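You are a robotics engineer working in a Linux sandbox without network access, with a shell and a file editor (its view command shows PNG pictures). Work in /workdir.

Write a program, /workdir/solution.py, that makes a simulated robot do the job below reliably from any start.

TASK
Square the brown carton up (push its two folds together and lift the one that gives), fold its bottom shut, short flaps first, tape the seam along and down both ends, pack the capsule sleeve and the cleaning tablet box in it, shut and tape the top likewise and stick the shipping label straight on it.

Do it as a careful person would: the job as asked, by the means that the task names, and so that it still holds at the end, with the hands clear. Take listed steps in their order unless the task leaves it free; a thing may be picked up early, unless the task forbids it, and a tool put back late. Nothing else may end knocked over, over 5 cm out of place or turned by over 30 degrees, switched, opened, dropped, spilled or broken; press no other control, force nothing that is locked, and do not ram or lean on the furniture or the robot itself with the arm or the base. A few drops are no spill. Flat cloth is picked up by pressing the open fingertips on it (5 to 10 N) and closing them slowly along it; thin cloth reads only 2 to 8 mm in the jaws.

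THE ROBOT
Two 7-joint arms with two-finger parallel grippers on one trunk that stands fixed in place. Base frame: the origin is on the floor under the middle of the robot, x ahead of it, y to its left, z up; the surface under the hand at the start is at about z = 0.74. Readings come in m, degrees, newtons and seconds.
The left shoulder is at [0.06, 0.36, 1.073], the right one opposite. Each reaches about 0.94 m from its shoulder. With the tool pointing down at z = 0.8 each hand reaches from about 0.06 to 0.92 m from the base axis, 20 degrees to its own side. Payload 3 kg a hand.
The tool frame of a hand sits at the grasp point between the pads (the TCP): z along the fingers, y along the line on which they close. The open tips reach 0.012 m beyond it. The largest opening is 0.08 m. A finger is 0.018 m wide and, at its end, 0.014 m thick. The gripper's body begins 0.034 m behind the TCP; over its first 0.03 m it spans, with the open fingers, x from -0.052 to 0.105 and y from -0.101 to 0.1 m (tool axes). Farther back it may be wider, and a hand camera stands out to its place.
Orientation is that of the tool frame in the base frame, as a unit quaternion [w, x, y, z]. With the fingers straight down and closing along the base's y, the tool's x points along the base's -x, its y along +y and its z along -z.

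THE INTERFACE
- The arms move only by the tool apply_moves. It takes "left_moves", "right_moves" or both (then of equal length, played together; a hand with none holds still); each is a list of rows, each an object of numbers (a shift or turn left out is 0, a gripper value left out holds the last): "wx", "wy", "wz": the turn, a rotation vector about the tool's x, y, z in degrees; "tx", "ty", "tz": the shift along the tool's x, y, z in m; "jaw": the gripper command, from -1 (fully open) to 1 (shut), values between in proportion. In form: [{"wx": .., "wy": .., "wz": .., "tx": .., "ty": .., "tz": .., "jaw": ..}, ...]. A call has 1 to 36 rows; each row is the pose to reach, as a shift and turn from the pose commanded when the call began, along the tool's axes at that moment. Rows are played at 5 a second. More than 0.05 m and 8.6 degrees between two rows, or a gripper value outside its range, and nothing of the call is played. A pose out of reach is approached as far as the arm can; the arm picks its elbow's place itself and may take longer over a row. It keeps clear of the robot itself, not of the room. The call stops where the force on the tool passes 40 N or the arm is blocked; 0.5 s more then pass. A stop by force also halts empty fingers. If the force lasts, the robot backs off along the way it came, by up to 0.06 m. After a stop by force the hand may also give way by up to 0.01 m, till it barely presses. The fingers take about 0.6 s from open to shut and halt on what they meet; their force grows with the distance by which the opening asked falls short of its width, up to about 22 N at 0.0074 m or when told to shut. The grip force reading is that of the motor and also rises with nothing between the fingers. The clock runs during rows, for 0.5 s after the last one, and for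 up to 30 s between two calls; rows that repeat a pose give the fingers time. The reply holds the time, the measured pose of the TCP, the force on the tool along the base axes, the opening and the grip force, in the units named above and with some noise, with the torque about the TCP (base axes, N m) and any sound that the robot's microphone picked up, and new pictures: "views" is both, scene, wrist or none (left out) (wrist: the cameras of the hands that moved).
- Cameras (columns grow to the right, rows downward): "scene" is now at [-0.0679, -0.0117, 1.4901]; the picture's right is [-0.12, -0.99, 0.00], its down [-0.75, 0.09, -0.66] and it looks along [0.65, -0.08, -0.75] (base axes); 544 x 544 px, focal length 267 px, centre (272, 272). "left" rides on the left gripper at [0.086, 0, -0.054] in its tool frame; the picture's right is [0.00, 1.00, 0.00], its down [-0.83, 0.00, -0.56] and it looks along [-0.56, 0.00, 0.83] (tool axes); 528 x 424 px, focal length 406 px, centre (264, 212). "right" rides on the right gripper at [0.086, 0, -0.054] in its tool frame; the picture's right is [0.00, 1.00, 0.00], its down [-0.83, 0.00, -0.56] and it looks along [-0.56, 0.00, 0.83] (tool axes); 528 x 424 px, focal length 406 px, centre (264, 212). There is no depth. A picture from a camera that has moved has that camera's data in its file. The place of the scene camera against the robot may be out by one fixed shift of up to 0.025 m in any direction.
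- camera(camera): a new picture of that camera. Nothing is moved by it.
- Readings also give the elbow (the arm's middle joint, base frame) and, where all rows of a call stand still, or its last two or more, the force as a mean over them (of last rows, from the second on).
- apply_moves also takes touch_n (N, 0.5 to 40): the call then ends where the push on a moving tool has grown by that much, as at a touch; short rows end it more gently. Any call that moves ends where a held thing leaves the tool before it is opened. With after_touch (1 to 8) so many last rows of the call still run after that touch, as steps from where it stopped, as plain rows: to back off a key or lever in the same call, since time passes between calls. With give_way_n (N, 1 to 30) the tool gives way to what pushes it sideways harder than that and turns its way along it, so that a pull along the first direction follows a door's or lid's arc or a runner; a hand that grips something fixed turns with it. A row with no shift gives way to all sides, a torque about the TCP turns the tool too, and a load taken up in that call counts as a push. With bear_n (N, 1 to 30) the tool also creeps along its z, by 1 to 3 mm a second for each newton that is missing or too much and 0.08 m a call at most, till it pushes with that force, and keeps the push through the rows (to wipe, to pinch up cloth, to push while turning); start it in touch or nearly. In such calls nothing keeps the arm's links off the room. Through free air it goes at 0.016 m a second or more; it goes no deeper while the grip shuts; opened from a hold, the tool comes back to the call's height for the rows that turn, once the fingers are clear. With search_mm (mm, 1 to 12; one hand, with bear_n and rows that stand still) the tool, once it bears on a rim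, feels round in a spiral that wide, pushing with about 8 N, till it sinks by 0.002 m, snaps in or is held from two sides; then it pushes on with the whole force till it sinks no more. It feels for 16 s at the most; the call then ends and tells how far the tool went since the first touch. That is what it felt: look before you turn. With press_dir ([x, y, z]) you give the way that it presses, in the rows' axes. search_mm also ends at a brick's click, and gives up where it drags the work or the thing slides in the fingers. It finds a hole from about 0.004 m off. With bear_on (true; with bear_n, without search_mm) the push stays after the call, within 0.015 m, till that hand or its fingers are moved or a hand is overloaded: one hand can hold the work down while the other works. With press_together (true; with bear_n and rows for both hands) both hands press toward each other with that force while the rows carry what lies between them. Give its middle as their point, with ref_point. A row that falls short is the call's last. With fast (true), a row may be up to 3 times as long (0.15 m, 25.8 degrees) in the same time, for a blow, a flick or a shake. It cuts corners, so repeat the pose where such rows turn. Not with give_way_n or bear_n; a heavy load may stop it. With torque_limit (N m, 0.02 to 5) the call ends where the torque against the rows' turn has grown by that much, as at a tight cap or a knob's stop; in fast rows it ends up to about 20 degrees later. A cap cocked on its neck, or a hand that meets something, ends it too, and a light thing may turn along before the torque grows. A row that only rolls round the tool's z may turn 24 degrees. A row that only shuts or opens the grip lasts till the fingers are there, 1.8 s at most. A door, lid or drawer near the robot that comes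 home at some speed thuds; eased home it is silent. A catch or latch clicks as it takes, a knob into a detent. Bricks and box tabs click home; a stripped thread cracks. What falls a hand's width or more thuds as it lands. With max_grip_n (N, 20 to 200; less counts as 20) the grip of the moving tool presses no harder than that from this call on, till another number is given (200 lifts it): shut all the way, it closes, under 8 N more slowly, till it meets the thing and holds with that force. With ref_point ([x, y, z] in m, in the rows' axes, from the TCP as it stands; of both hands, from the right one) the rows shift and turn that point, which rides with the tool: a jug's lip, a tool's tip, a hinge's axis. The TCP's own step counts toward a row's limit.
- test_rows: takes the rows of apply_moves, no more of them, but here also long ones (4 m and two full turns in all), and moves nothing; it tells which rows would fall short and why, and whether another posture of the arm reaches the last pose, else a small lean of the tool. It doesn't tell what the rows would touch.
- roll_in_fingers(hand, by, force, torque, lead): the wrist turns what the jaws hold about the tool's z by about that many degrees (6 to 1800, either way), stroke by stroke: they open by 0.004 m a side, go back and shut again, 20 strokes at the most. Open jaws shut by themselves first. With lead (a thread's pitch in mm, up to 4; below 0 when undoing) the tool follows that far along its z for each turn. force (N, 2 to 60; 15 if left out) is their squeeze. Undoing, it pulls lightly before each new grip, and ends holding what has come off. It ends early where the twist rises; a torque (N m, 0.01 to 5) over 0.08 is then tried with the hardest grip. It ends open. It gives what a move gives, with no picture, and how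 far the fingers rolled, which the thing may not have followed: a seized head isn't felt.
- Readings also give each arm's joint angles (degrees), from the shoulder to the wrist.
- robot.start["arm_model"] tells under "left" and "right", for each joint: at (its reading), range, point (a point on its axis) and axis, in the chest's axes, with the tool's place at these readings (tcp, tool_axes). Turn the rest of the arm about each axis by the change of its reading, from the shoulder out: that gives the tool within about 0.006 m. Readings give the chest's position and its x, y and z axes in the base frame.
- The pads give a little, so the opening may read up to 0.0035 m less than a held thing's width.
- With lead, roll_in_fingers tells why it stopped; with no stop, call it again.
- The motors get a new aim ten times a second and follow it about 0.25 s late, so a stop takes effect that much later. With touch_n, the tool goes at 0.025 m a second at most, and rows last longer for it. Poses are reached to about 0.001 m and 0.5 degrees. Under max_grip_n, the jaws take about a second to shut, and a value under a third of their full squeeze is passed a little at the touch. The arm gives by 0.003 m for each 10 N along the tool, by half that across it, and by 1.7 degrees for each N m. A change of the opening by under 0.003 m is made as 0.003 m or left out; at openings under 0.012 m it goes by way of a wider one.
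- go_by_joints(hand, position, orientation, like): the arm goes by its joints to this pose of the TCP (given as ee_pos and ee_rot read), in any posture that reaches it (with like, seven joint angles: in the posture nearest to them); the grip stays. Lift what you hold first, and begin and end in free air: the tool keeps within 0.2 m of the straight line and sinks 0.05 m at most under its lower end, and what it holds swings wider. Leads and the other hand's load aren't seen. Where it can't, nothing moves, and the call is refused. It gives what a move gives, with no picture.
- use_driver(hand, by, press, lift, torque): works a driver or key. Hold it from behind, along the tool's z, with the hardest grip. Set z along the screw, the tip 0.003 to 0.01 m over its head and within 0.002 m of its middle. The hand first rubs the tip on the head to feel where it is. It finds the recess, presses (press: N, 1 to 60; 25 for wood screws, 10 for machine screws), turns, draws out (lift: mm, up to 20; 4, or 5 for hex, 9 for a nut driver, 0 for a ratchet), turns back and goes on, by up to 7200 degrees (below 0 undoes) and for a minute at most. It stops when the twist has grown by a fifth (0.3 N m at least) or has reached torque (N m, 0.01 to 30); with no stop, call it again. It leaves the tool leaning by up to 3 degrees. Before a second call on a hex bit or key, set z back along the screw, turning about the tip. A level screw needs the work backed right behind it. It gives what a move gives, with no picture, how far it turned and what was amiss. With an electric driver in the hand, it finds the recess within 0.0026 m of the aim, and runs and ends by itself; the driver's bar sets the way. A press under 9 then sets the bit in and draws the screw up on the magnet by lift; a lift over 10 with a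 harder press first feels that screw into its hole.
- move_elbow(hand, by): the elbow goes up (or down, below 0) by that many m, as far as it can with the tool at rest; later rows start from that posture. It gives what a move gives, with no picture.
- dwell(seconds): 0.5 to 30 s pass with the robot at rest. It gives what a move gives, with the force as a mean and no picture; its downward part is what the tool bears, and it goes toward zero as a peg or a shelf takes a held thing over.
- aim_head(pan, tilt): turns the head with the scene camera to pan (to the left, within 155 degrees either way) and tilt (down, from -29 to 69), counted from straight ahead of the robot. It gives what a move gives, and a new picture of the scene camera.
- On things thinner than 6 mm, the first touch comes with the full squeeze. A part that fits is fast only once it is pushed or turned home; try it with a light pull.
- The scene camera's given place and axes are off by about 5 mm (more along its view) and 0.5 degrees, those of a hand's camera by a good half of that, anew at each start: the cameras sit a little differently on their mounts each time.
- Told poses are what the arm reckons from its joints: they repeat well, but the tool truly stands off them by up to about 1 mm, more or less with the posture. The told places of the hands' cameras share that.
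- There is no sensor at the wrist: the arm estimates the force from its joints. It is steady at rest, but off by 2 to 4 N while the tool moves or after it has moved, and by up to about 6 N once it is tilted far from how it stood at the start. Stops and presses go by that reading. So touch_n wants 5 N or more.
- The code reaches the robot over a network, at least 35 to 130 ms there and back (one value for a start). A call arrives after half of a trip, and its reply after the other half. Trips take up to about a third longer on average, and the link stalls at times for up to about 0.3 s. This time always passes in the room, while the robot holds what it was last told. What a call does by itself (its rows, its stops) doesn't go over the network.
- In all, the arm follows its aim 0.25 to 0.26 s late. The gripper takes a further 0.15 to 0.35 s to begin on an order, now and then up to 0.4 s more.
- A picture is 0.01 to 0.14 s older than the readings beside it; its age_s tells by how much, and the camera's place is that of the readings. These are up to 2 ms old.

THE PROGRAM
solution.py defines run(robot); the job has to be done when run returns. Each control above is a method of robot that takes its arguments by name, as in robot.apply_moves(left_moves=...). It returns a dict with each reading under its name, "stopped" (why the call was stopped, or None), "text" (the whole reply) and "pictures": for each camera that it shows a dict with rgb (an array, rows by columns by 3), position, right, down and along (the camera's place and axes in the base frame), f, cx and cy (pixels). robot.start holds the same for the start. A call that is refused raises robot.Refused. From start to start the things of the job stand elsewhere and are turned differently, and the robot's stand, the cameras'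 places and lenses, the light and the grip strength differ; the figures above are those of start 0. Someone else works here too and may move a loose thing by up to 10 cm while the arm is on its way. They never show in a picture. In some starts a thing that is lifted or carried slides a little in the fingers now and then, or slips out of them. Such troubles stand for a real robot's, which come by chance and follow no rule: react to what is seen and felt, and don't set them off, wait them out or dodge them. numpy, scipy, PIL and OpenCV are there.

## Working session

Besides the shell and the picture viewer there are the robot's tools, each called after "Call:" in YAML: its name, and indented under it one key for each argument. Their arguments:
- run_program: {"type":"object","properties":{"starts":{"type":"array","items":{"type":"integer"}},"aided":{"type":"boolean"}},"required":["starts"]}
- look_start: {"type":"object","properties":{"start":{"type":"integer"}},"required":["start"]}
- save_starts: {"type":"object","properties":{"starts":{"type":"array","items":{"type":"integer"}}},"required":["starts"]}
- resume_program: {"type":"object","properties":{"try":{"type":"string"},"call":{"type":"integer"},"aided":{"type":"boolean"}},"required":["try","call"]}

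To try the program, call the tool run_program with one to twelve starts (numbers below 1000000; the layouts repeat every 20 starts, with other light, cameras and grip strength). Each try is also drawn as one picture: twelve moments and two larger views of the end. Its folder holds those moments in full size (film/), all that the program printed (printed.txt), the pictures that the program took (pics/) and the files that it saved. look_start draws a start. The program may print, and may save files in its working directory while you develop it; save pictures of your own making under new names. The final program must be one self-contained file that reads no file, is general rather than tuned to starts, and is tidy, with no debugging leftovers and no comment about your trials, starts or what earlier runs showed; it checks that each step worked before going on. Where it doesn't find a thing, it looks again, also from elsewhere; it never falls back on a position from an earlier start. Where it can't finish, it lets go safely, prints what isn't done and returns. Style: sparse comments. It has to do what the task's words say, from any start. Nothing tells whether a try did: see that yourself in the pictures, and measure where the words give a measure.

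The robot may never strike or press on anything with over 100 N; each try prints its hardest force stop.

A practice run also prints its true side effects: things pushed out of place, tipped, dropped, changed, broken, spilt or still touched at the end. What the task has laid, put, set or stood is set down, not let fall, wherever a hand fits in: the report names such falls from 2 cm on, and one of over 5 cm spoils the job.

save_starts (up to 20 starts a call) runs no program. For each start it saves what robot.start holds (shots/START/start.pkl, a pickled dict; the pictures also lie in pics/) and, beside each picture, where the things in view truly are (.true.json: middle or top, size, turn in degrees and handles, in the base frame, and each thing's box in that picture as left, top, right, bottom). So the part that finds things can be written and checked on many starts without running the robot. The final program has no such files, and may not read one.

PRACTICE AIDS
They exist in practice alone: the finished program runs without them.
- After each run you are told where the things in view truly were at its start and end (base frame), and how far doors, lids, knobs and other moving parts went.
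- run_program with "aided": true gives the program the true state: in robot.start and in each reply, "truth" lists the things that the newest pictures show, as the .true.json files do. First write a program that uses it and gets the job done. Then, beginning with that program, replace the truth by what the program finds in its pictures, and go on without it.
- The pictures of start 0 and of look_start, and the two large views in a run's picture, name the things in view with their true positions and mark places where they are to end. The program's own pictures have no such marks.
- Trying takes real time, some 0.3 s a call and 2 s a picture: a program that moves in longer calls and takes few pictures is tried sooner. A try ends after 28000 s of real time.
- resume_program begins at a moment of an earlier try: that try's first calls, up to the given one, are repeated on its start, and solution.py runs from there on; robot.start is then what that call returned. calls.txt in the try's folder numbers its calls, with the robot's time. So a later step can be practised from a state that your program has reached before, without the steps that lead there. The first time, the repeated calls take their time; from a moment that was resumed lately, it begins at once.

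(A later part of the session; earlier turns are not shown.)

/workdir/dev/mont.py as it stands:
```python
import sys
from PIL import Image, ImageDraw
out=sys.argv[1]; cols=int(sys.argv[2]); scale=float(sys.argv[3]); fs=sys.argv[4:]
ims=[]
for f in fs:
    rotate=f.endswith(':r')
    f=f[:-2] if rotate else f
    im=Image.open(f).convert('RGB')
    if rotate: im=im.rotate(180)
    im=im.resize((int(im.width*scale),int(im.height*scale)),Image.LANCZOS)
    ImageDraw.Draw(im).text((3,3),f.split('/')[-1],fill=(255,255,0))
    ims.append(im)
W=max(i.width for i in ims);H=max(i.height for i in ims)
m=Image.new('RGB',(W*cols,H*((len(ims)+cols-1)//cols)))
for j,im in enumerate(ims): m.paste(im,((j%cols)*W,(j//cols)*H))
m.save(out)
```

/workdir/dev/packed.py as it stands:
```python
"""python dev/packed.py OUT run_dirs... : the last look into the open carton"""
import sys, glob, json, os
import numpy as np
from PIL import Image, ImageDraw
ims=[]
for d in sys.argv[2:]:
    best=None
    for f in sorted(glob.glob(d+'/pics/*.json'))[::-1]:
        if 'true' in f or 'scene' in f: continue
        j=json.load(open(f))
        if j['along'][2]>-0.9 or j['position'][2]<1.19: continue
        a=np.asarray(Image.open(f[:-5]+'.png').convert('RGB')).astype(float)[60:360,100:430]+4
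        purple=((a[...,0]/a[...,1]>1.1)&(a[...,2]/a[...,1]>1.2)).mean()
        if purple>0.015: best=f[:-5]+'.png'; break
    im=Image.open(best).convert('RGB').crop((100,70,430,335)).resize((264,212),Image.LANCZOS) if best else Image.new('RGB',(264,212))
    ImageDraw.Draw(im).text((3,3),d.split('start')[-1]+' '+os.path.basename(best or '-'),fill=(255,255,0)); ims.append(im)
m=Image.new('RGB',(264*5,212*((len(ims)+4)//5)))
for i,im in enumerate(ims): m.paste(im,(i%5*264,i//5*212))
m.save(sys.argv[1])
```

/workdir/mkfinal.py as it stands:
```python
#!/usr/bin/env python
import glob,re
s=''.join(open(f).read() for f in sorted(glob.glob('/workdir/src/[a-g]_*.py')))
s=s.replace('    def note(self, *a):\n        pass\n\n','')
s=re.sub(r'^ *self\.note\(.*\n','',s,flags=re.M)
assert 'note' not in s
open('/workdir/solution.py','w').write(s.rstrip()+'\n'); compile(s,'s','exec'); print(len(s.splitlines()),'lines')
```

```bash
cd /workdir && ./mkfinal.py && cp solution.py final_v12.py && diff final_v11.py final_v12.py
```

```text
1829 lines
277c277
<         """The pose moved toward the arm's own shoulder as far as this posture allows, and the posture there."""
---
>         """The pose moved toward the arm's own shoulder as far as this posture allows both ways, and the posture there."""
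282c282
<             if slack > 5:
---
>             if slack > 5 and self.arms[h].follow([near, pose], q)[0] > 5:
```

```bash
cd /workdir && cmp solution.py final_v12.py && echo ok
```

```text
ok
```

Call:
run_program:
  starts: [12000,12001,12002,12003,12004,12005,12006,12007,12008,12009]

```text
start 12000: the program ran to its end; ended at 956 s after 375 calls; force stops 0; side effects: cleaning tablet box was let fall 3 cm into its place; picture: runs/178_start12000/film.png
truly, at the start (base frame, m): brown carton middle [0.43, -0.103, 0.742], turned -95.0 degrees; capsule sleeve middle [0.685, -0.079, 0.76], turned 74.0 degrees; brown carton inside top [0.386, -0.099, 0.813], turned -95.0 degrees; cleaning tablet box middle [0.661, -0.279, 0.757], turned -146.0 degrees; shipping label middle [0.53, 0.156, 0.815], turned -104.0 degrees; label feeder middle [0.555, 0.15, 0.777], turned -104.0 degrees; long dark post middle [0.615, 0.355, 0.832], turned -90.0 degrees; long dark post middle [0.615, 0.405, 0.832], turned -90.0 degrees; brown carton back top flap middle [0.504, -0.25, 0.751], turned to 0.0 degrees (shut 90.0, open 0.0); brass thumb nut middle [0.535, 0.36, 0.75], turned -90.0 degrees; red tape gun middle [0.566, -0.469, 0.769], turned -1.0 degrees; brown carton back wall middle [0.418, -0.242, 0.751], turned to 178.0 degrees (shut 90.0, open 0.0); brown carton left top flap middle [0.515, -0.08, 0.748], turned to 0.0 degrees (shut 90.0, open 0.0); brown carton left wall middle [0.433, -0.073, 0.748], turned to 2.0 degrees (shut 90.0, open 0.0); brass thumb nut middle [0.535, 0.415, 0.75], turned -90.0 degrees; short pale post middle [0.615, 0.455, 0.818], turned -90.0 degrees
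truly, at the end (base frame, m): brown carton middle [0.505, -0.161, 0.792], turned -91.0 degrees; shipping label middle [0.46, -0.157, 0.845], turned 0.0 degrees; brown carton right top flap middle [0.433, -0.226, 0.839], turned to 90.0 degrees (shut 90.0, open 0.0); long dark post middle [0.615, 0.355, 0.832], turned -90.0 degrees; long dark post middle [0.615, 0.405, 0.832], turned -90.0 degrees; pale shelf middle [0.42, 0.47, 0.745], turned -90.0 degrees; brown carton right wall middle [0.432, -0.262, 0.792], turned to 89.7 degrees (shut 90.0, open 0.0); brass thumb nut middle [0.535, 0.36, 0.75], turned -90.0 degrees; brass thumb nut middle [0.535, 0.415, 0.75], turned -90.0 degrees; short pale post middle [0.615, 0.455, 0.818], turned -90.0 degrees; red tape gun middle [0.569, -0.469, 0.769], turned -2.0 degrees; brown carton back top flap middle [0.397, -0.16, 0.843], turned to 90.3 degrees (shut 90.0, open 0.0); short pale post middle [0.615, 0.505, 0.818], turned -90.0 degrees; folded orange t-shirt middle [0.521, -0.685, 0.791], turned -90.0 degrees; brown carton front top flap middle [0.47, -0.16, 0.843], turned to 90.3 degrees (shut 90.0, open 0.0); post rack middle [0.615, 0.43, 0.758], turned -90.0 degrees
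truly, parts that move: brown carton back top flap turns from 90 (shut) to 0 (open) degrees: 0 at the start, -109.9 to 90.4 on the way, 90.3 at the end; brown carton back wall turns from 90 (shut) to 0 (open) degrees: 178 at the start, 47.6 to 178 on the way, 90.3 at the end; brown carton left top flap turns from 90 (shut) to 0 (open) degrees: 0 at the start, 0 to 134.3 on the way, 90 at the end; brown carton left wall turns from 90 (shut) to 0 (open) degrees: 2 at the start, 2 to 132.4 on the way, 89.7 at the end; brown carton back bottom flap turns from 90 (shut) to 0 (open) degrees: 0 at the start, 0 to 90.4 on the way, 90 at the end; brown carton front top flap turns from 90 (shut) to 0 (open) degrees: 0 at the start, -110.6 to 90.3 on the way, 90.3 at the end; brown carton front bottom flap turns from 90 (shut) to 0 (open) degrees: 0 at the start, 0 to 90.4 on the way, 90 at the end; brown carton left bottom flap turns from 90 (shut) to 0 (open) degrees: 0 at the start, 0 to 151 on the way, 89.7 at the end
The job is done.

start 12001: the program ran to its end; ended at 831 s after 352 calls; force stops 7, the hardest at 55 N; side effects: none; picture: runs/178_start12001/film.png
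truly, at the start (base frame, m): capsule sleeve middle [0.601, 0.11, 0.76], turned -64.0 degrees; brown carton inside top [0.351, 0.055, 0.813], turned -68.0 degrees; cleaning tablet box middle [0.61, -0.183, 0.757], turned -57.0 degrees; shipping label middle [0.474, 0.31, 0.815], turned -96.0 degrees; long dark post middle [0.565, 0.455, 0.832], turned -90.0 degrees; leaflet middle [0.801, -0.138, 0.873], turned -97.0 degrees; brown carton back top flap middle [0.525, -0.025, 0.751], turned to 0.0 degrees (shut 90.0, open 0.0); long dark post middle [0.565, 0.505, 0.832], turned -90.0 degrees; brown carton back wall middle [0.445, -0.058, 0.751], turned to 178.0 degrees (shut 90.0, open 0.0); label feeder middle [0.5, 0.307, 0.777], turned -96.0 degrees; short pale post middle [0.565, 0.555, 0.818], turned -90.0 degrees; brown carton back bottom flap middle [0.365, -0.09, 0.751], turned to 0.0 degrees (shut 90.0, open 0.0); red tape gun middle [0.421, -0.337, 0.769], turned 2.0 degrees; brass thumb nut middle [0.485, 0.46, 0.75], turned -90.0 degrees; short pale post middle [0.565, 0.605, 0.818], turned -90.0 degrees; brass thumb nut middle [0.485, 0.515, 0.75], turned -90.0 degrees
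truly, at the end (base frame, m): brown carton middle [0.345, -0.061, 0.861], turned -88.0 degrees; capsule sleeve middle [0.702, 0.36, 0.76], turned -60.0 degrees; brown carton inside top [0.416, -0.059, 0.906], turned -88.0 degrees; cleaning tablet box middle [0.66, 0.241, 0.757], turned -60.0 degrees; shipping label middle [0.474, 0.311, 0.815], turned -96.0 degrees; folded orange t-shirt middle [0.472, -0.585, 0.791], turned -90.0 degrees; long dark post middle [0.565, 0.455, 0.832], turned -90.0 degrees; label feeder middle [0.499, 0.308, 0.777], turned -96.0 degrees; long dark post middle [0.565, 0.505, 0.832], turned -90.0 degrees; folded orange t-shirt middle [0.472, -0.59, 0.771], turned -89.0 degrees; brass thumb nut middle [0.485, 0.46, 0.75], turned -90.0 degrees; folded orange t-shirt middle [0.471, -0.583, 0.75], turned -91.0 degrees; red tape gun middle [0.436, 0.206, 0.767], turned -43.0 degrees; brass thumb nut middle [0.485, 0.515, 0.75], turned -90.0 degrees; brown carton right bottom flap middle [0.42, -0.128, 0.907], turned to 92.1 degrees (shut 90.0, open 0.0); short pale post middle [0.565, 0.555, 0.818], turned -90.0 degrees
truly, parts that move: brown carton back top flap turns from 90 (shut) to 0 (open) degrees: 0 at the start, 0 to 1.3 on the way, 0.7 at the end; brown carton back wall turns from 90 (shut) to 0 (open) degrees: 178 at the start, 47.2 to 178 on the way, 92.8 at the end; brown carton back bottom flap turns from 90 (shut) to 0 (open) degrees: 0 at the start, 0 to 90.4 on the way, 53.2 at the end; brown carton left wall turns from 90 (shut) to 0 (open) degrees: 2 at the start, 2 to 132.8 on the way, 87.2 at the end; brown carton left top flap turns from 90 (shut) to 0 (open) degrees: 0 at the start, 0 to 0 on the way, -0 at the end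; brown carton left bottom flap turns from 90 (shut) to 0 (open) degrees: 0 at the start, 0 to 149.8 on the way, 90.8 at the end; brown carton front bottom flap turns from 90 (shut) to 0 (open) degrees: 0 at the start, 0 to 90.3 on the way, 53.2 at the end; brown carton right bottom flap turns from 90 (shut) to 0 (open) degrees: -0 at the start, -0 to 151.9 on the way, 92.1 at the end
Trouble in the step 'tape the bottom': the arm was stopped: stopped in row 19 (right hand): the held thing left the tool; the commanded pose is now the measured one
Trouble in the step 'tape the bottom': the right arm fell short
Trouble in the step 'tape the bottom': the right arm fell short
Trouble in the step 'tape the bottom': the right arm fell short
Trouble in the step 'tape the bottom': the right arm fell short
Trouble in the step 'tape the bottom': the right arm fell short
Trouble in the step 'tape the bottom': the right arm fell short
Trouble in the step 'tape the bottom': the right arm fell short
Not done: tape the bottom; lay the carton on its side; stand it upright; spread the top's long flaps; pack the capsule sleeve; pack the tablet box; fold the top's short flaps; fold the top's long flaps; tape the top; stick the label on; put the tape gun back

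start 12002: the program ran to its end; ended at 1166 s after 462 calls; force stops 1, the hardest at 40 N; side effects: capsule sleeve was let fall 2 cm into its place; picture: runs/178_start12002/film.png
truly, at the start (base frame, m): brown carton middle [0.399, -0.198, 0.742], turned -83.0 degrees; capsule sleeve middle [0.585, -0.047, 0.76], turned -64.0 degrees; brown carton inside top [0.355, -0.203, 0.813], turned -83.0 degrees; cleaning tablet box middle [0.607, -0.299, 0.757], turned 63.0 degrees; shipping label middle [0.427, 0.176, 0.815], turned -120.0 degrees; label feeder middle [0.449, 0.163, 0.777], turned -120.0 degrees; red tape gun middle [0.455, -0.5, 0.769], turned -1.0 degrees; brown carton right top flap middle [0.501, -0.356, 0.744], turned to -0.0 degrees (shut 90.0, open 0.0); brown carton back top flap middle [0.501, -0.326, 0.751], turned to 0.0 degrees (shut 90.0, open 0.0); brown carton back wall middle [0.416, -0.336, 0.751], turned to 178.0 degrees (shut 90.0, open 0.0); long dark post middle [0.565, 0.305, 0.832], turned -90.0 degrees; brown carton left top flap middle [0.477, -0.158, 0.748], turned to 0.0 degrees (shut 90.0, open 0.0); brown carton back bottom flap middle [0.33, -0.347, 0.751], turned to 0.0 degrees (shut 90.0, open 0.0); brown carton left wall middle [0.395, -0.168, 0.748], turned to 2.0 degrees (shut 90.0, open 0.0); brown carton front top flap middle [0.485, -0.187, 0.742], turned to 0.0 degrees (shut 90.0, open 0.0); long dark post middle [0.565, 0.355, 0.832], turned -90.0 degrees
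truly, at the end (base frame, m): brown carton middle [0.532, -0.171, 0.792], turned -89.0 degrees; shipping label middle [0.488, -0.166, 0.845], turned 2.0 degrees; long dark post middle [0.565, 0.355, 0.832], turned -90.0 degrees; long dark post middle [0.565, 0.305, 0.832], turned -90.0 degrees; red tape gun middle [0.456, -0.5, 0.769], turned -1.0 degrees; short pale post middle [0.565, 0.405, 0.818], turned -90.0 degrees; pale shelf middle [0.37, 0.42, 0.745], turned -90.0 degrees; brown carton right top flap middle [0.461, -0.238, 0.839], turned to 90.0 degrees (shut 90.0, open 0.0); short pale post middle [0.565, 0.455, 0.818], turned -90.0 degrees; brass thumb nut middle [0.485, 0.365, 0.75], turned -90.0 degrees; brass thumb nut middle [0.485, 0.31, 0.75], turned -90.0 degrees; brown carton right wall middle [0.461, -0.274, 0.792], turned to 89.7 degrees (shut 90.0, open 0.0); label feeder middle [0.449, 0.164, 0.777], turned -120.0 degrees; post rack middle [0.565, 0.38, 0.758], turned -90.0 degrees; small carafe middle [0.395, 0.565, 0.774], turned -90.0 degrees; brown carton back top flap middle [0.424, -0.172, 0.843], turned to 90.3 degrees (shut 90.0, open 0.0)
truly, parts that move: brown carton right top flap turns from 90 (shut) to 0 (open) degrees: -0 at the start, -1 to 90 on the way, 90 at the end; brown carton back top flap turns from 90 (shut) to 0 (open) degrees: 0 at the start, -112.2 to 90.3 on the way, 90.3 at the end; brown carton back wall turns from 90 (shut) to 0 (open) degrees: 178 at the start, 47.2 to 178 on the way, 90.3 at the end; brown carton left top flap turns from 90 (shut) to 0 (open) degrees: 0 at the start, 0 to 134.6 on the way, 90 at the end; brown carton back bottom flap turns from 90 (shut) to 0 (open) degrees: 0 at the start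, 0 to 90.4 on the way, 90 at the end; brown carton left wall turns from 90 (shut) to 0 (open) degrees: 2 at the start, 2 to 132.8 on the way, 89.7 at the end; brown carton front top flap turns from 90 (shut) to 0 (open) degrees: 0 at the start, -111.8 to 90.3 on the way, 90.3 at the end; brown carton left bottom flap turns from 90 (shut) to 0 (open) degrees: 0 at the start, 0 to 150 on the way, 89.7 at the end
Trouble in the step 'tape the top': the arm was stopped: stopped in row 5 (right hand): the held thing left the tool; the commanded pose is now the measured one
The job is done.

start 12003: the program ran to its end; ended at 1034 s after 412 calls; force stops 0; side effects: cleaning tablet box was let fall 3 cm into its place; picture: runs/178_start12003/film.png
truly, at the start (base frame, m): brown carton middle [0.47, 0.075, 0.742], turned -117.0 degrees; capsule sleeve middle [0.656, 0.066, 0.76], turned 103.0 degrees; brown carton inside top [0.43, 0.095, 0.813], turned -117.0 degrees; cleaning tablet box middle [0.574, -0.223, 0.757], turned -79.0 degrees; shipping label middle [0.632, 0.253, 0.815], turned -71.0 degrees; long dark post middle [0.615, 0.455, 0.832], turned -90.0 degrees; label feeder middle [0.657, 0.261, 0.777], turned -71.0 degrees; long dark post middle [0.615, 0.505, 0.832], turned -90.0 degrees; brass thumb nut middle [0.535, 0.46, 0.75], turned -90.0 degrees; short pale post middle [0.615, 0.555, 0.818], turned -90.0 degrees; brown carton back top flap middle [0.484, -0.089, 0.751], turned to 0.0 degrees (shut 90.0, open 0.0); brass thumb nut middle [0.535, 0.515, 0.75], turned -90.0 degrees; post rack middle [0.615, 0.53, 0.758], turned -90.0 degrees; brown carton left wall middle [0.483, 0.102, 0.748], turned to 2.0 degrees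 (shut 90.0, open 0.0); brown carton left top flap middle [0.557, 0.065, 0.748], turned to 0.0 degrees (shut 90.0, open 0.0); red tape gun middle [0.521, -0.382, 0.769], turned -4.0 degrees
truly, at the end (base frame, m): brown carton middle [0.493, -0.074, 0.792], turned -94.0 degrees; shipping label middle [0.453, -0.063, 0.845], turned -4.0 degrees; folded orange t-shirt middle [0.522, -0.585, 0.791], turned -90.0 degrees; long dark post middle [0.615, 0.455, 0.832], turned -90.0 degrees; folded orange t-shirt middle [0.522, -0.59, 0.771], turned -89.0 degrees; red tape gun middle [0.523, -0.383, 0.769], turned -4.0 degrees; long dark post middle [0.615, 0.505, 0.832], turned -90.0 degrees; folded orange t-shirt middle [0.521, -0.583, 0.75], turned -91.0 degrees; pale shelf middle [0.42, 0.57, 0.745], turned -90.0 degrees; brown carton right top flap middle [0.417, -0.135, 0.839], turned to 90.0 degrees (shut 90.0, open 0.0); short pale post middle [0.615, 0.555, 0.818], turned -90.0 degrees; brown carton right wall middle [0.414, -0.17, 0.792], turned to 89.8 degrees (shut 90.0, open 0.0); label feeder middle [0.657, 0.261, 0.777], turned -71.0 degrees; post rack middle [0.615, 0.53, 0.758], turned -90.0 degrees; short pale post middle [0.615, 0.605, 0.818], turned -90.0 degrees; brown carton left wall middle [0.429, 0.033, 0.792], turned to 89.8 degrees (shut 90.0, open 0.0)
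truly, parts that move: brown carton back top flap turns from 90 (shut) to 0 (open) degrees: 0 at the start, -111.6 to 90.3 on the way, 90.2 at the end; brown carton left wall turns from 90 (shut) to 0 (open) degrees: 2 at the start, 2 to 132.3 on the way, 89.8 at the end; brown carton left top flap turns from 90 (shut) to 0 (open) degrees: 0 at the start, 0 to 135.6 on the way, 90 at the end; brown carton left bottom flap turns from 90 (shut) to 0 (open) degrees: 0 at the start, 0 to 151.9 on the way, 89.7 at the end; brown carton front bottom flap turns from 90 (shut) to 0 (open) degrees: 0 at the start, 0 to 90.4 on the way, 90 at the end; brown carton back bottom flap turns from 90 (shut) to 0 (open) degrees: 0 at the start, 0 to 90.4 on the way, 90 at the end; brown carton right top flap turns from 90 (shut) to 0 (open) degrees: -0 at the start, -0 to 90 on the way, 90 at the end; brown carton right wall turns from 90 (shut) to 0 (open) degrees: 2 at the start, 2 to 89.9 on the way, 89.8 at the end
Trouble in the step 'stand it upright': the carton seems to have been moved
The job is done.

start 12004: the program ran to its end; ended at 1016 s after 392 calls; force stops 0; side effects: cleaning tablet box was let fall 3 cm into its place; picture: runs/178_start12004/film.png
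truly, at the start (base frame, m): capsule sleeve middle [0.433, 0.242, 0.76], turned 18.0 degrees; brown carton inside top [0.365, -0.022, 0.813], turned -75.0 degrees; cleaning tablet box middle [0.658, -0.224, 0.757], turned -37.0 degrees; shipping label middle [0.601, 0.171, 0.815], turned -115.0 degrees; label feeder middle [0.624, 0.16, 0.777], turned -115.0 degrees; long dark post middle [0.615, 0.455, 0.832], turned -90.0 degrees; long dark post middle [0.615, 0.505, 0.832], turned -90.0 degrees; brown carton left top flap middle [0.48, 0.041, 0.748], turned to 0.0 degrees (shut 90.0, open 0.0); brass thumb nut middle [0.535, 0.46, 0.75], turned -90.0 degrees; brown carton back top flap middle [0.528, -0.122, 0.751], turned to 0.0 degrees (shut 90.0, open 0.0); red tape gun middle [0.567, -0.374, 0.769], turned -3.0 degrees; brown carton back wall middle [0.445, -0.145, 0.751], turned to 178.0 degrees (shut 90.0, open 0.0); short pale post middle [0.615, 0.555, 0.818], turned -90.0 degrees; brass thumb nut middle [0.535, 0.515, 0.75], turned -90.0 degrees; brown carton left wall middle [0.4, 0.019, 0.748], turned to 2.0 degrees (shut 90.0, open 0.0); post rack middle [0.615, 0.53, 0.758], turned -90.0 degrees
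truly, at the end (base frame, m): brown carton middle [0.499, -0.107, 0.792], turned -96.0 degrees; shipping label middle [0.458, -0.102, 0.845], turned -6.0 degrees; folded orange t-shirt middle [0.522, -0.585, 0.791], turned -90.0 degrees; long dark post middle [0.615, 0.455, 0.832], turned -90.0 degrees; folded orange t-shirt middle [0.522, -0.59, 0.771], turned -89.0 degrees; long dark post middle [0.615, 0.505, 0.832], turned -90.0 degrees; brass thumb nut middle [0.535, 0.46, 0.75], turned -90.0 degrees; folded orange t-shirt middle [0.521, -0.583, 0.75], turned -91.0 degrees; brown carton right top flap middle [0.421, -0.166, 0.839], turned to 90.0 degrees (shut 90.0, open 0.0); red tape gun middle [0.569, -0.375, 0.769], turned -3.0 degrees; brown carton right wall middle [0.417, -0.201, 0.792], turned to 89.8 degrees (shut 90.0, open 0.0); brass thumb nut middle [0.535, 0.515, 0.75], turned -90.0 degrees; pale shelf middle [0.42, 0.57, 0.745], turned -90.0 degrees; short pale post middle [0.615, 0.555, 0.818], turned -90.0 degrees; post rack middle [0.615, 0.53, 0.758], turned -90.0 degrees; short pale post middle [0.615, 0.605, 0.818], turned -90.0 degrees
truly, parts that move: brown carton left top flap turns from 90 (shut) to 0 (open) degrees: 0 at the start, 0 to 135.9 on the way, 90 at the end; brown carton back top flap turns from 90 (shut) to 0 (open) degrees: 0 at the start, -111.5 to 90.3 on the way, 90.3 at the end; brown carton back wall turns from 90 (shut) to 0 (open) degrees: 178 at the start, 47.9 to 178 on the way, 90.2 at the end; brown carton left wall turns from 90 (shut) to 0 (open) degrees: 2 at the start, 2 to 132.1 on the way, 89.8 at the end; brown carton back bottom flap turns from 90 (shut) to 0 (open) degrees: 0 at the start, 0 to 90.4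 on the way, 90 at the end; brown carton left bottom flap turns from 90 (shut) to 0 (open) degrees: 0 at the start, 0 to 151.5 on the way, 89.7 at the end; brown carton front top flap turns from 90 (shut) to 0 (open) degrees: 0 at the start, -111.1 to 90.3 on the way, 90.3 at the end; brown carton right top flap turns from 90 (shut) to 0 (open) degrees: -0 at the start, -0.2 to 135.9 on the way, 90 at the end
The job is done.

start 12005: the program ran to its end; ended at 969 s after 372 calls; force stops 0; side effects: cleaning tablet box was let fall 3 cm into its place; picture: runs/178_start12005/film.png
truly, at the start (base frame, m): capsule sleeve middle [0.49, 0.011, 0.76], turned -178.0 degrees; brown carton inside top [0.38, -0.151, 0.813], turned -84.0 degrees; cleaning tablet box middle [0.643, -0.125, 0.757], turned -69.0 degrees; shipping label middle [0.685, 0.177, 0.815], turned -102.0 degrees; brown carton back wall middle [0.438, -0.286, 0.751], turned to 178.0 degrees (shut 90.0, open 0.0); long dark post middle [0.615, 0.355, 0.832], turned -90.0 degrees; brown carton back top flap middle [0.524, -0.277, 0.751], turned to 0.0 degrees (shut 90.0, open 0.0); label feeder middle [0.711, 0.171, 0.777], turned -102.0 degrees; brown carton back bottom flap middle [0.352, -0.294, 0.751], turned to 0.0 degrees (shut 90.0, open 0.0); brown carton front top flap middle [0.51, -0.138, 0.742], turned to 0.0 degrees (shut 90.0, open 0.0); brown carton left wall middle [0.421, -0.116, 0.748], turned to 2.0 degrees (shut 90.0, open 0.0); long dark post middle [0.615, 0.405, 0.832], turned -90.0 degrees; brown carton left top flap middle [0.503, -0.108, 0.748], turned to 0.0 degrees (shut 90.0, open 0.0); brown carton front bottom flap middle [0.338, -0.155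, 0.742], turned to 0.0 degrees (shut 90.0, open 0.0); brown carton left bottom flap middle [0.339, -0.125, 0.748], turned to 0.0 degrees (shut 90.0, open 0.0); red tape gun middle [0.494, -0.471, 0.769], turned 2.0 degrees
truly, at the end (base frame, m): brown carton middle [0.5, -0.094, 0.792], turned -92.0 degrees; shipping label middle [0.457, -0.09, 0.845], turned -1.0 degrees; red tape gun middle [0.495, -0.47, 0.769], turned 3.0 degrees; long dark post middle [0.615, 0.355, 0.832], turned -90.0 degrees; long dark post middle [0.615, 0.405, 0.832], turned -90.0 degrees; pale shelf middle [0.42, 0.47, 0.745], turned -90.0 degrees; brass thumb nut middle [0.535, 0.36, 0.75], turned -90.0 degrees; brass thumb nut middle [0.535, 0.415, 0.75], turned -90.0 degrees; short pale post middle [0.615, 0.455, 0.818], turned -90.0 degrees; short pale post middle [0.615, 0.505, 0.818], turned -90.0 degrees; folded orange t-shirt middle [0.522, -0.685, 0.791], turned -90.0 degrees; brown carton right top flap middle [0.426, -0.158, 0.839], turned to 90.0 degrees (shut 90.0, open 0.0); brown carton right wall middle [0.425, -0.193, 0.792], turned to 89.8 degrees (shut 90.0, open 0.0); post rack middle [0.615, 0.43, 0.758], turned -90.0 degrees; folded orange t-shirt middle [0.522, -0.69, 0.771], turned -89.0 degrees; small carafe middle [0.445, 0.615, 0.774], turned -90.0 degrees
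truly, parts that move: brown carton back wall turns from 90 (shut) to 0 (open) degrees: 178 at the start, 47.8 to 178 on the way, 90.2 at the end; brown carton back top flap turns from 90 (shut) to 0 (open) degrees: 0 at the start, -112.4 to 90.4 on the way, 90.3 at the end; brown carton back bottom flap turns from 90 (shut) to 0 (open) degrees: 0 at the start, 0 to 90.3 on the way, 90 at the end; brown carton front top flap turns from 90 (shut) to 0 (open) degrees: 0 at the start, -111.7 to 90.3 on the way, 90.3 at the end; brown carton left wall turns from 90 (shut) to 0 (open) degrees: 2 at the start, 2 to 132.3 on the way, 89.8 at the end; brown carton left top flap turns from 90 (shut) to 0 (open) degrees: 0 at the start, 0 to 135.6 on the way, 90 at the end; brown carton front bottom flap turns from 90 (shut) to 0 (open) degrees: 0 at the start, 0 to 90.4 on the way, 90 at the end; brown carton left bottom flap turns from 90 (shut) to 0 (open) degrees: 0 at the start, 0 to 151.6 on the way, 89.7 at the end
The job is done.

start 12006: the program ran to its end; ended at 985 s after 395 calls; force stops 0; side effects: cleaning tablet box was let fall 3 cm into its place; picture: runs/178_start12006/film.png
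truly, at the start (base frame, m): brown carton middle [0.398, -0.096, 0.742], turned -105.0 degrees; capsule sleeve middle [0.608, -0.057, 0.76], turned 70.0 degrees; brown carton inside top [0.355, -0.085, 0.813], turned -105.0 degrees; cleaning tablet box middle [0.575, -0.263, 0.757], turned -141.0 degrees; shipping label middle [0.416, 0.271, 0.815], turned -129.0 degrees; label feeder middle [0.437, 0.254, 0.777], turned -129.0 degrees; red tape gun middle [0.584, -0.427, 0.769], turned 0.0 degrees; brown carton back top flap middle [0.444, -0.254, 0.751], turned to 0.0 degrees (shut 90.0, open 0.0); long dark post middle [0.565, 0.405, 0.832], turned -90.0 degrees; brown carton back wall middle [0.36, -0.231, 0.751], turned to 178.0 degrees (shut 90.0, open 0.0); brown carton front top flap middle [0.481, -0.119, 0.742], turned to 0.0 degrees (shut 90.0, open 0.0); brown carton left top flap middle [0.485, -0.089, 0.748], turned to 0.0 degrees (shut 90.0, open 0.0); brown carton left wall middle [0.406, -0.067, 0.748], turned to 2.0 degrees (shut 90.0, open 0.0); brown carton left bottom flap middle [0.326, -0.045, 0.748], turned to 0.0 degrees (shut 90.0, open 0.0); long dark post middle [0.565, 0.455, 0.832], turned -90.0 degrees; leaflet middle [0.81, -0.038, 0.873], turned -94.0 degrees
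truly, at the end (base frame, m): brown carton middle [0.507, -0.113, 0.792], turned -91.0 degrees; shipping label middle [0.463, -0.11, 0.845], turned -1.0 degrees; long dark post middle [0.565, 0.405, 0.832], turned -90.0 degrees; label feeder middle [0.437, 0.254, 0.777], turned -129.0 degrees; long dark post middle [0.565, 0.455, 0.832], turned -90.0 degrees; brass thumb nut middle [0.485, 0.41, 0.75], turned -90.0 degrees; folded orange t-shirt middle [0.471, -0.635, 0.791], turned -90.0 degrees; short pale post middle [0.565, 0.505, 0.818], turned -90.0 degrees; brass thumb nut middle [0.485, 0.465, 0.75], turned -90.0 degrees; folded orange t-shirt middle [0.472, -0.64, 0.771], turned -89.0 degrees; pale shelf middle [0.37, 0.52, 0.745], turned -90.0 degrees; brown carton right top flap middle [0.434, -0.178, 0.839], turned to 90.0 degrees (shut 90.0, open 0.0); folded orange t-shirt middle [0.47, -0.633, 0.75], turned -91.0 degrees; brown carton right wall middle [0.434, -0.214, 0.792], turned to 89.9 degrees (shut 90.0, open 0.0); short pale post middle [0.565, 0.555, 0.818], turned -90.0 degrees; red tape gun middle [0.586, -0.426, 0.769], turned 0.0 degrees
truly, parts that move: brown carton back top flap turns from 90 (shut) to 0 (open) degrees: 0 at the start, -110.8 to 90.2 on the way, 90.2 at the end; brown carton back wall turns from 90 (shut) to 0 (open) degrees: 178 at the start, 47.5 to 178 on the way, 90.1 at the end; brown carton front top flap turns from 90 (shut) to 0 (open) degrees: 0 at the start, -112.2 to 90.3 on the way, 90.3 at the end; brown carton left top flap turns from 90 (shut) to 0 (open) degrees: 0 at the start, 0 to 135.9 on the way, 90 at the end; brown carton left wall turns from 90 (shut) to 0 (open) degrees: 2 at the start, 2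 to 132.5 on the way, 89.9 at the end; brown carton left bottom flap turns from 90 (shut) to 0 (open) degrees: 0 at the start, 0 to 150.6 on the way, 89.7 at the end; brown carton back bottom flap turns from 90 (shut) to 0 (open) degrees: 0 at the start, 0 to 90.4 on the way, 90 at the end; brown carton right wall turns from 90 (shut) to 0 (open) degrees: 2 at the start, 2 to 89.9 on the way, 89.9 at the end
The job is done.

start 12007: the program ran to its end; ended at 976 s after 396 calls; force stops 0; side effects: capsule sleeve was let fall 2 cm into its place; picture: runs/178_start12007/film.png
truly, at the start (base frame, m): capsule sleeve middle [0.584, 0.012, 0.76], turned -70.0 degrees; brown carton inside top [0.341, -0.098, 0.813], turned -79.0 degrees; cleaning tablet box middle [0.628, -0.201, 0.757], turned -69.0 degrees; shipping label middle [0.424, 0.202, 0.815], turned -102.0 degrees; red tape gun middle [0.443, -0.42, 0.769], turned 5.0 degrees; brown carton right top flap middle [0.499, -0.24, 0.744], turned to -0.0 degrees (shut 90.0, open 0.0); brown carton back top flap middle [0.497, -0.21, 0.751], turned to 0.0 degrees (shut 90.0, open 0.0); brown carton back wall middle [0.412, -0.227, 0.751], turned to 178.0 degrees (shut 90.0, open 0.0); long dark post middle [0.565, 0.405, 0.832], turned -90.0 degrees; label feeder middle [0.449, 0.197, 0.777], turned -102.0 degrees; brown carton back bottom flap middle [0.327, -0.243, 0.751], turned to 0.0 degrees (shut 90.0, open 0.0); folded orange t-shirt middle [0.472, -0.635, 0.791], turned -90.0 degrees; long dark post middle [0.565, 0.455, 0.832], turned -90.0 degrees; folded orange t-shirt middle [0.472, -0.64, 0.771], turned -89.0 degrees; folded orange t-shirt middle [0.471, -0.633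, 0.75], turned -91.0 degrees; leaflet middle [0.806, -0.017, 0.873], turned -97.0 degrees
truly, at the end (base frame, m): brown carton middle [0.516, -0.122, 0.792], turned -93.0 degrees; shipping label middle [0.473, -0.117, 0.845], turned -1.0 degrees; long dark post middle [0.565, 0.405, 0.832], turned -90.0 degrees; long dark post middle [0.565, 0.455, 0.832], turned -90.0 degrees; red tape gun middle [0.446, -0.419, 0.769], turned 4.0 degrees; brass thumb nut middle [0.485, 0.41, 0.75], turned -90.0 degrees; folded orange t-shirt middle [0.472, -0.635, 0.791], turned -90.0 degrees; label feeder middle [0.449, 0.196, 0.777], turned -102.0 degrees; short pale post middle [0.565, 0.505, 0.818], turned -90.0 degrees; brass thumb nut middle [0.485, 0.465, 0.75], turned -90.0 degrees; folded orange t-shirt middle [0.472, -0.64, 0.771], turned -89.0 degrees; pale shelf middle [0.37, 0.52, 0.745], turned -90.0 degrees; brown carton right top flap middle [0.441, -0.185, 0.839], turned to 90.0 degrees (shut 90.0, open 0.0); brown carton right wall middle [0.44, -0.22, 0.792], turned to 89.8 degrees (shut 90.0, open 0.0); folded orange t-shirt middle [0.471, -0.633, 0.75], turned -91.0 degrees; short pale post middle [0.565, 0.555, 0.818], turned -90.0 degrees
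truly, parts that move: brown carton right top flap turns from 90 (shut) to 0 (open) degrees: -0 at the start, -0.2 to 136 on the way, 90 at the end; brown carton back top flap turns from 90 (shut) to 0 (open) degrees: 0 at the start, -112.8 to 90.3 on the way, 90.3 at the end; brown carton back wall turns from 90 (shut) to 0 (open) degrees: 178 at the start, 47.4 to 178 on the way, 90.2 at the end; brown carton back bottom flap turns from 90 (shut) to 0 (open) degrees: 0 at the start, 0 to 90.4 on the way, 90 at the end; brown carton right bottom flap turns from 90 (shut) to 0 (open) degrees: -0 at the start, -0 to 150.3 on the way, 89.7 at the end; brown carton right wall turns from 90 (shut) to 0 (open) degrees: 2 at the start, 2 to 89.9 on the way, 89.8 at the end; brown carton front top flap turns from 90 (shut) to 0 (open) degrees: 0 at the start, -112.1 to 90.3 on the way, 90.3 at the end; brown carton left top flap turns from 90 (shut) to 0 (open) degrees: 0 at the start, 0 to 136 on the way, 90 at the end
The job is done.

start 12008: the program ran to its end; ended at 922 s after 367 calls; force stops 0; side effects: capsule sleeve was let fall 2 cm into its place; cleaning tablet box was let fall 3 cm into its place; picture: runs/178_start12008/film.png
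truly, at the start (base frame, m): capsule sleeve middle [0.59, 0.075, 0.76], turned 122.0 degrees; brown carton inside top [0.362, 0.036, 0.813], turned -99.0 degrees; cleaning tablet box middle [0.684, -0.082, 0.757], turned 78.0 degrees; shipping label middle [0.585, 0.302, 0.815], turned -95.0 degrees; label feeder middle [0.611, 0.3, 0.777], turned -95.0 degrees; long dark post middle [0.615, 0.505, 0.832], turned -90.0 degrees; red tape gun middle [0.546, -0.328, 0.769], turned 4.0 degrees; long dark post middle [0.615, 0.555, 0.832], turned -90.0 degrees; brown carton back top flap middle [0.47, -0.122, 0.751], turned to 0.0 degrees (shut 90.0, open 0.0); brass thumb nut middle [0.535, 0.51, 0.75], turned -90.0 degrees; brown carton left top flap middle [0.492, 0.046, 0.748], turned to 0.0 degrees (shut 90.0, open 0.0); brown carton left wall middle [0.411, 0.059, 0.748], turned to 2.0 degrees (shut 90.0, open 0.0); brown carton front top flap middle [0.491, 0.016, 0.742], turned to 0.0 degrees (shut 90.0, open 0.0); brass thumb nut middle [0.535, 0.565, 0.75], turned -90.0 degrees; short pale post middle [0.615, 0.605, 0.818], turned -90.0 degrees; brown carton back wall middle [0.385, -0.109, 0.751], turned to 178.0 degrees (shut 90.0, open 0.0)
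truly, at the end (base frame, m): brown carton middle [0.483, -0.033, 0.792], turned -90.0 degrees; shipping label middle [0.438, -0.03, 0.845], turned 0.0 degrees; folded orange t-shirt middle [0.522, -0.535, 0.791], turned -90.0 degrees; folded orange t-shirt middle [0.522, -0.54, 0.771], turned -89.0 degrees; folded orange t-shirt middle [0.521, -0.533, 0.75], turned -91.0 degrees; long dark post middle [0.615, 0.505, 0.832], turned -90.0 degrees; label feeder middle [0.611, 0.3, 0.777], turned -95.0 degrees; red tape gun middle [0.547, -0.329, 0.769], turned 5.0 degrees; brass thumb nut middle [0.535, 0.51, 0.75], turned -90.0 degrees; long dark post middle [0.615, 0.555, 0.832], turned -90.0 degrees; brown carton left top flap middle [0.411, 0.033, 0.839], turned to 90.0 degrees (shut 90.0, open 0.0); brown carton left wall middle [0.411, 0.068, 0.792], turned to 89.8 degrees (shut 90.0, open 0.0); brass thumb nut middle [0.535, 0.565, 0.75], turned -90.0 degrees; pale shelf middle [0.42, 0.62, 0.745], turned -90.0 degrees; brown carton right wall middle [0.411, -0.135, 0.792], turned to 89.8 degrees (shut 90.0, open 0.0); brown carton right top flap middle [0.411, -0.1, 0.839], turned to 90.0 degrees (shut 90.0, open 0.0)
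truly, parts that move: brown carton back top flap turns from 90 (shut) to 0 (open) degrees: 0 at the start, -111.6 to 90.3 on the way, 90.3 at the end; brown carton left top flap turns from 90 (shut) to 0 (open) degrees: 0 at the start, 0 to 135.6 on the way, 90 at the end; brown carton left wall turns from 90 (shut) to 0 (open) degrees: 2 at the start, 2 to 132.3 on the way, 89.8 at the end; brown carton front top flap turns from 90 (shut) to 0 (open) degrees: 0 at the start, -111.6 to 90.3 on the way, 90.3 at the end; brown carton back wall turns from 90 (shut) to 0 (open) degrees: 178 at the start, 47.7 to 178 on the way, 90.2 at the end; brown carton left bottom flap turns from 90 (shut) to 0 (open) degrees: 0 at the start, 0 to 151.2 on the way, 89.7 at the end; brown carton front bottom flap turns from 90 (shut) to 0 (open) degrees: 0 at the start, 0 to 90.4 on the way, 90 at the end; brown carton right top flap turns from 90 (shut) to 0 (open) degrees: -0 at the start, -0.2 to 90 on the way, 90 at the end
The job is done.

start 12009: the program ran to its end; ended at 1033 s after 402 calls; force stops 0; side effects: capsule sleeve was let fall 2 cm into its place; picture: runs/178_start12009/film.png
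truly, at the start (base frame, m): capsule sleeve middle [0.553, -0.036, 0.76], turned -96.0 degrees; brown carton inside top [0.35, -0.05, 0.813], turned -90.0 degrees; cleaning tablet box middle [0.594, -0.161, 0.757], turned -174.0 degrees; shipping label middle [0.545, 0.21, 0.815], turned -90.0 degrees; red tape gun middle [0.459, -0.426, 0.769], turned 10.0 degrees; long dark post middle [0.565, 0.405, 0.832], turned -90.0 degrees; label feeder middle [0.571, 0.21, 0.777], turned -90.0 degrees; brown carton back top flap middle [0.481, -0.19, 0.751], turned to 0.0 degrees (shut 90.0, open 0.0); long dark post middle [0.565, 0.455, 0.832], turned -90.0 degrees; leaflet middle [0.769, -0.12, 0.873], turned -90.0 degrees; brown carton back wall middle [0.395, -0.19, 0.751], turned to 178.0 degrees (shut 90.0, open 0.0); short pale post middle [0.565, 0.505, 0.818], turned -90.0 degrees; brass thumb nut middle [0.485, 0.41, 0.75], turned -90.0 degrees; post rack middle [0.565, 0.48, 0.758], turned -90.0 degrees; brown carton back bottom flap middle [0.309, -0.19, 0.751], turned to 0.0 degrees (shut 90.0, open 0.0); folded orange t-shirt middle [0.472, -0.635, 0.791], turned -90.0 degrees
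truly, at the end (base frame, m): brown carton middle [0.5, -0.101, 0.792], turned -84.0 degrees; shipping label middle [0.456, -0.107, 0.845], turned 7.0 degrees; long dark post middle [0.565, 0.405, 0.832], turned -90.0 degrees; long dark post middle [0.565, 0.455, 0.832], turned -90.0 degrees; red tape gun middle [0.461, -0.426, 0.769], turned 11.0 degrees; brass thumb nut middle [0.485, 0.41, 0.75], turned -90.0 degrees; folded orange t-shirt middle [0.471, -0.636, 0.791], turned -90.0 degrees; short pale post middle [0.565, 0.505, 0.818], turned -90.0 degrees; brass thumb nut middle [0.485, 0.465, 0.75], turned -90.0 degrees; folded orange t-shirt middle [0.472, -0.641, 0.771], turned -89.0 degrees; pale shelf middle [0.37, 0.52, 0.745], turned -90.0 degrees; brown carton right top flap middle [0.435, -0.175, 0.839], turned to 90.0 degrees (shut 90.0, open 0.0); folded orange t-shirt middle [0.47, -0.635, 0.75], turned -92.0 degrees; short pale post middle [0.565, 0.555, 0.818], turned -90.0 degrees; brown carton right wall middle [0.439, -0.21, 0.792], turned to 89.8 degrees (shut 90.0, open 0.0); label feeder middle [0.571, 0.21, 0.777], turned -90.0 degrees
truly, parts that move: brown carton back top flap turns from 90 (shut) to 0 (open) degrees: 0 at the start, -111.4 to 90.3 on the way, 90.2 at the end; brown carton back wall turns from 90 (shut) to 0 (open) degrees: 178 at the start, 48 to 178 on the way, 90.2 at the end; brown carton back bottom flap turns from 90 (shut) to 0 (open) degrees: 0 at the start, 0 to 90.4 on the way, 90 at the end; brown carton right wall turns from 90 (shut) to 0 (open) degrees: 2 at the start, 2 to 89.9 on the way, 89.8 at the end; brown carton right bottom flap turns from 90 (shut) to 0 (open) degrees: -0 at the start, -0 to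 149.3 on the way, 89.7 at the end; brown carton right top flap turns from 90 (shut) to 0 (open) degrees: -0 at the start, -0.4 to 135.6 on the way, 90 at the end; brown carton front top flap turns from 90 (shut) to 0 (open) degrees: 0 at the start, -111.2 to 90.3 on the way, 90.3 at the end; brown carton left top flap turns from 90 (shut) to 0 (open) degrees: 0 at the start, 0 to 135.6 on the way, 90 at the end
The job is done.
```

```bash
cd /workdir && cmp solution.py final_v12.py && echo same && python dev/ends.py /tmp/e1.png runs/178_start1200{0,2,3,4,5} && python dev/ends.py /tmp/e2.png runs/178_start1200{6,7,8,9}; python dev/packed.py /tmp/p.png runs/178_start1200{0,2,3,4,5,6,7,8,9}; python dev/mont.py /tmp/l.png 5 0.45 $(for d in runs/178_start*; do ls $d/pics/*.png | tail -3 | head -1; done); cat runs/178_start12001/printed.txt
```

```text
same
Trouble in the step 'tape the bottom': the arm was stopped: stopped in row 19 (right hand): the held thing left the tool; the commanded pose is now the measured one
Trouble in the step 'tape the bottom': the right arm fell short
Trouble in the step 'tape the bottom': the right arm fell short
Trouble in the step 'tape the bottom': the right arm fell short
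Trouble in the step 'tape the bottom': the right arm fell short
Trouble in the step 'tape the bottom': the right arm fell short
Trouble in the step 'tape the bottom': the right arm fell short
Trouble in the step 'tape the bottom': the right arm fell short
Not done: tape the bottom; lay the carton on its side; stand it upright; spread the top's long flaps; pack the capsule sleeve; pack the tablet box; fold the top's short flaps; fold the top's long flaps; tape the top; stick the label on; put the tape gun back
```

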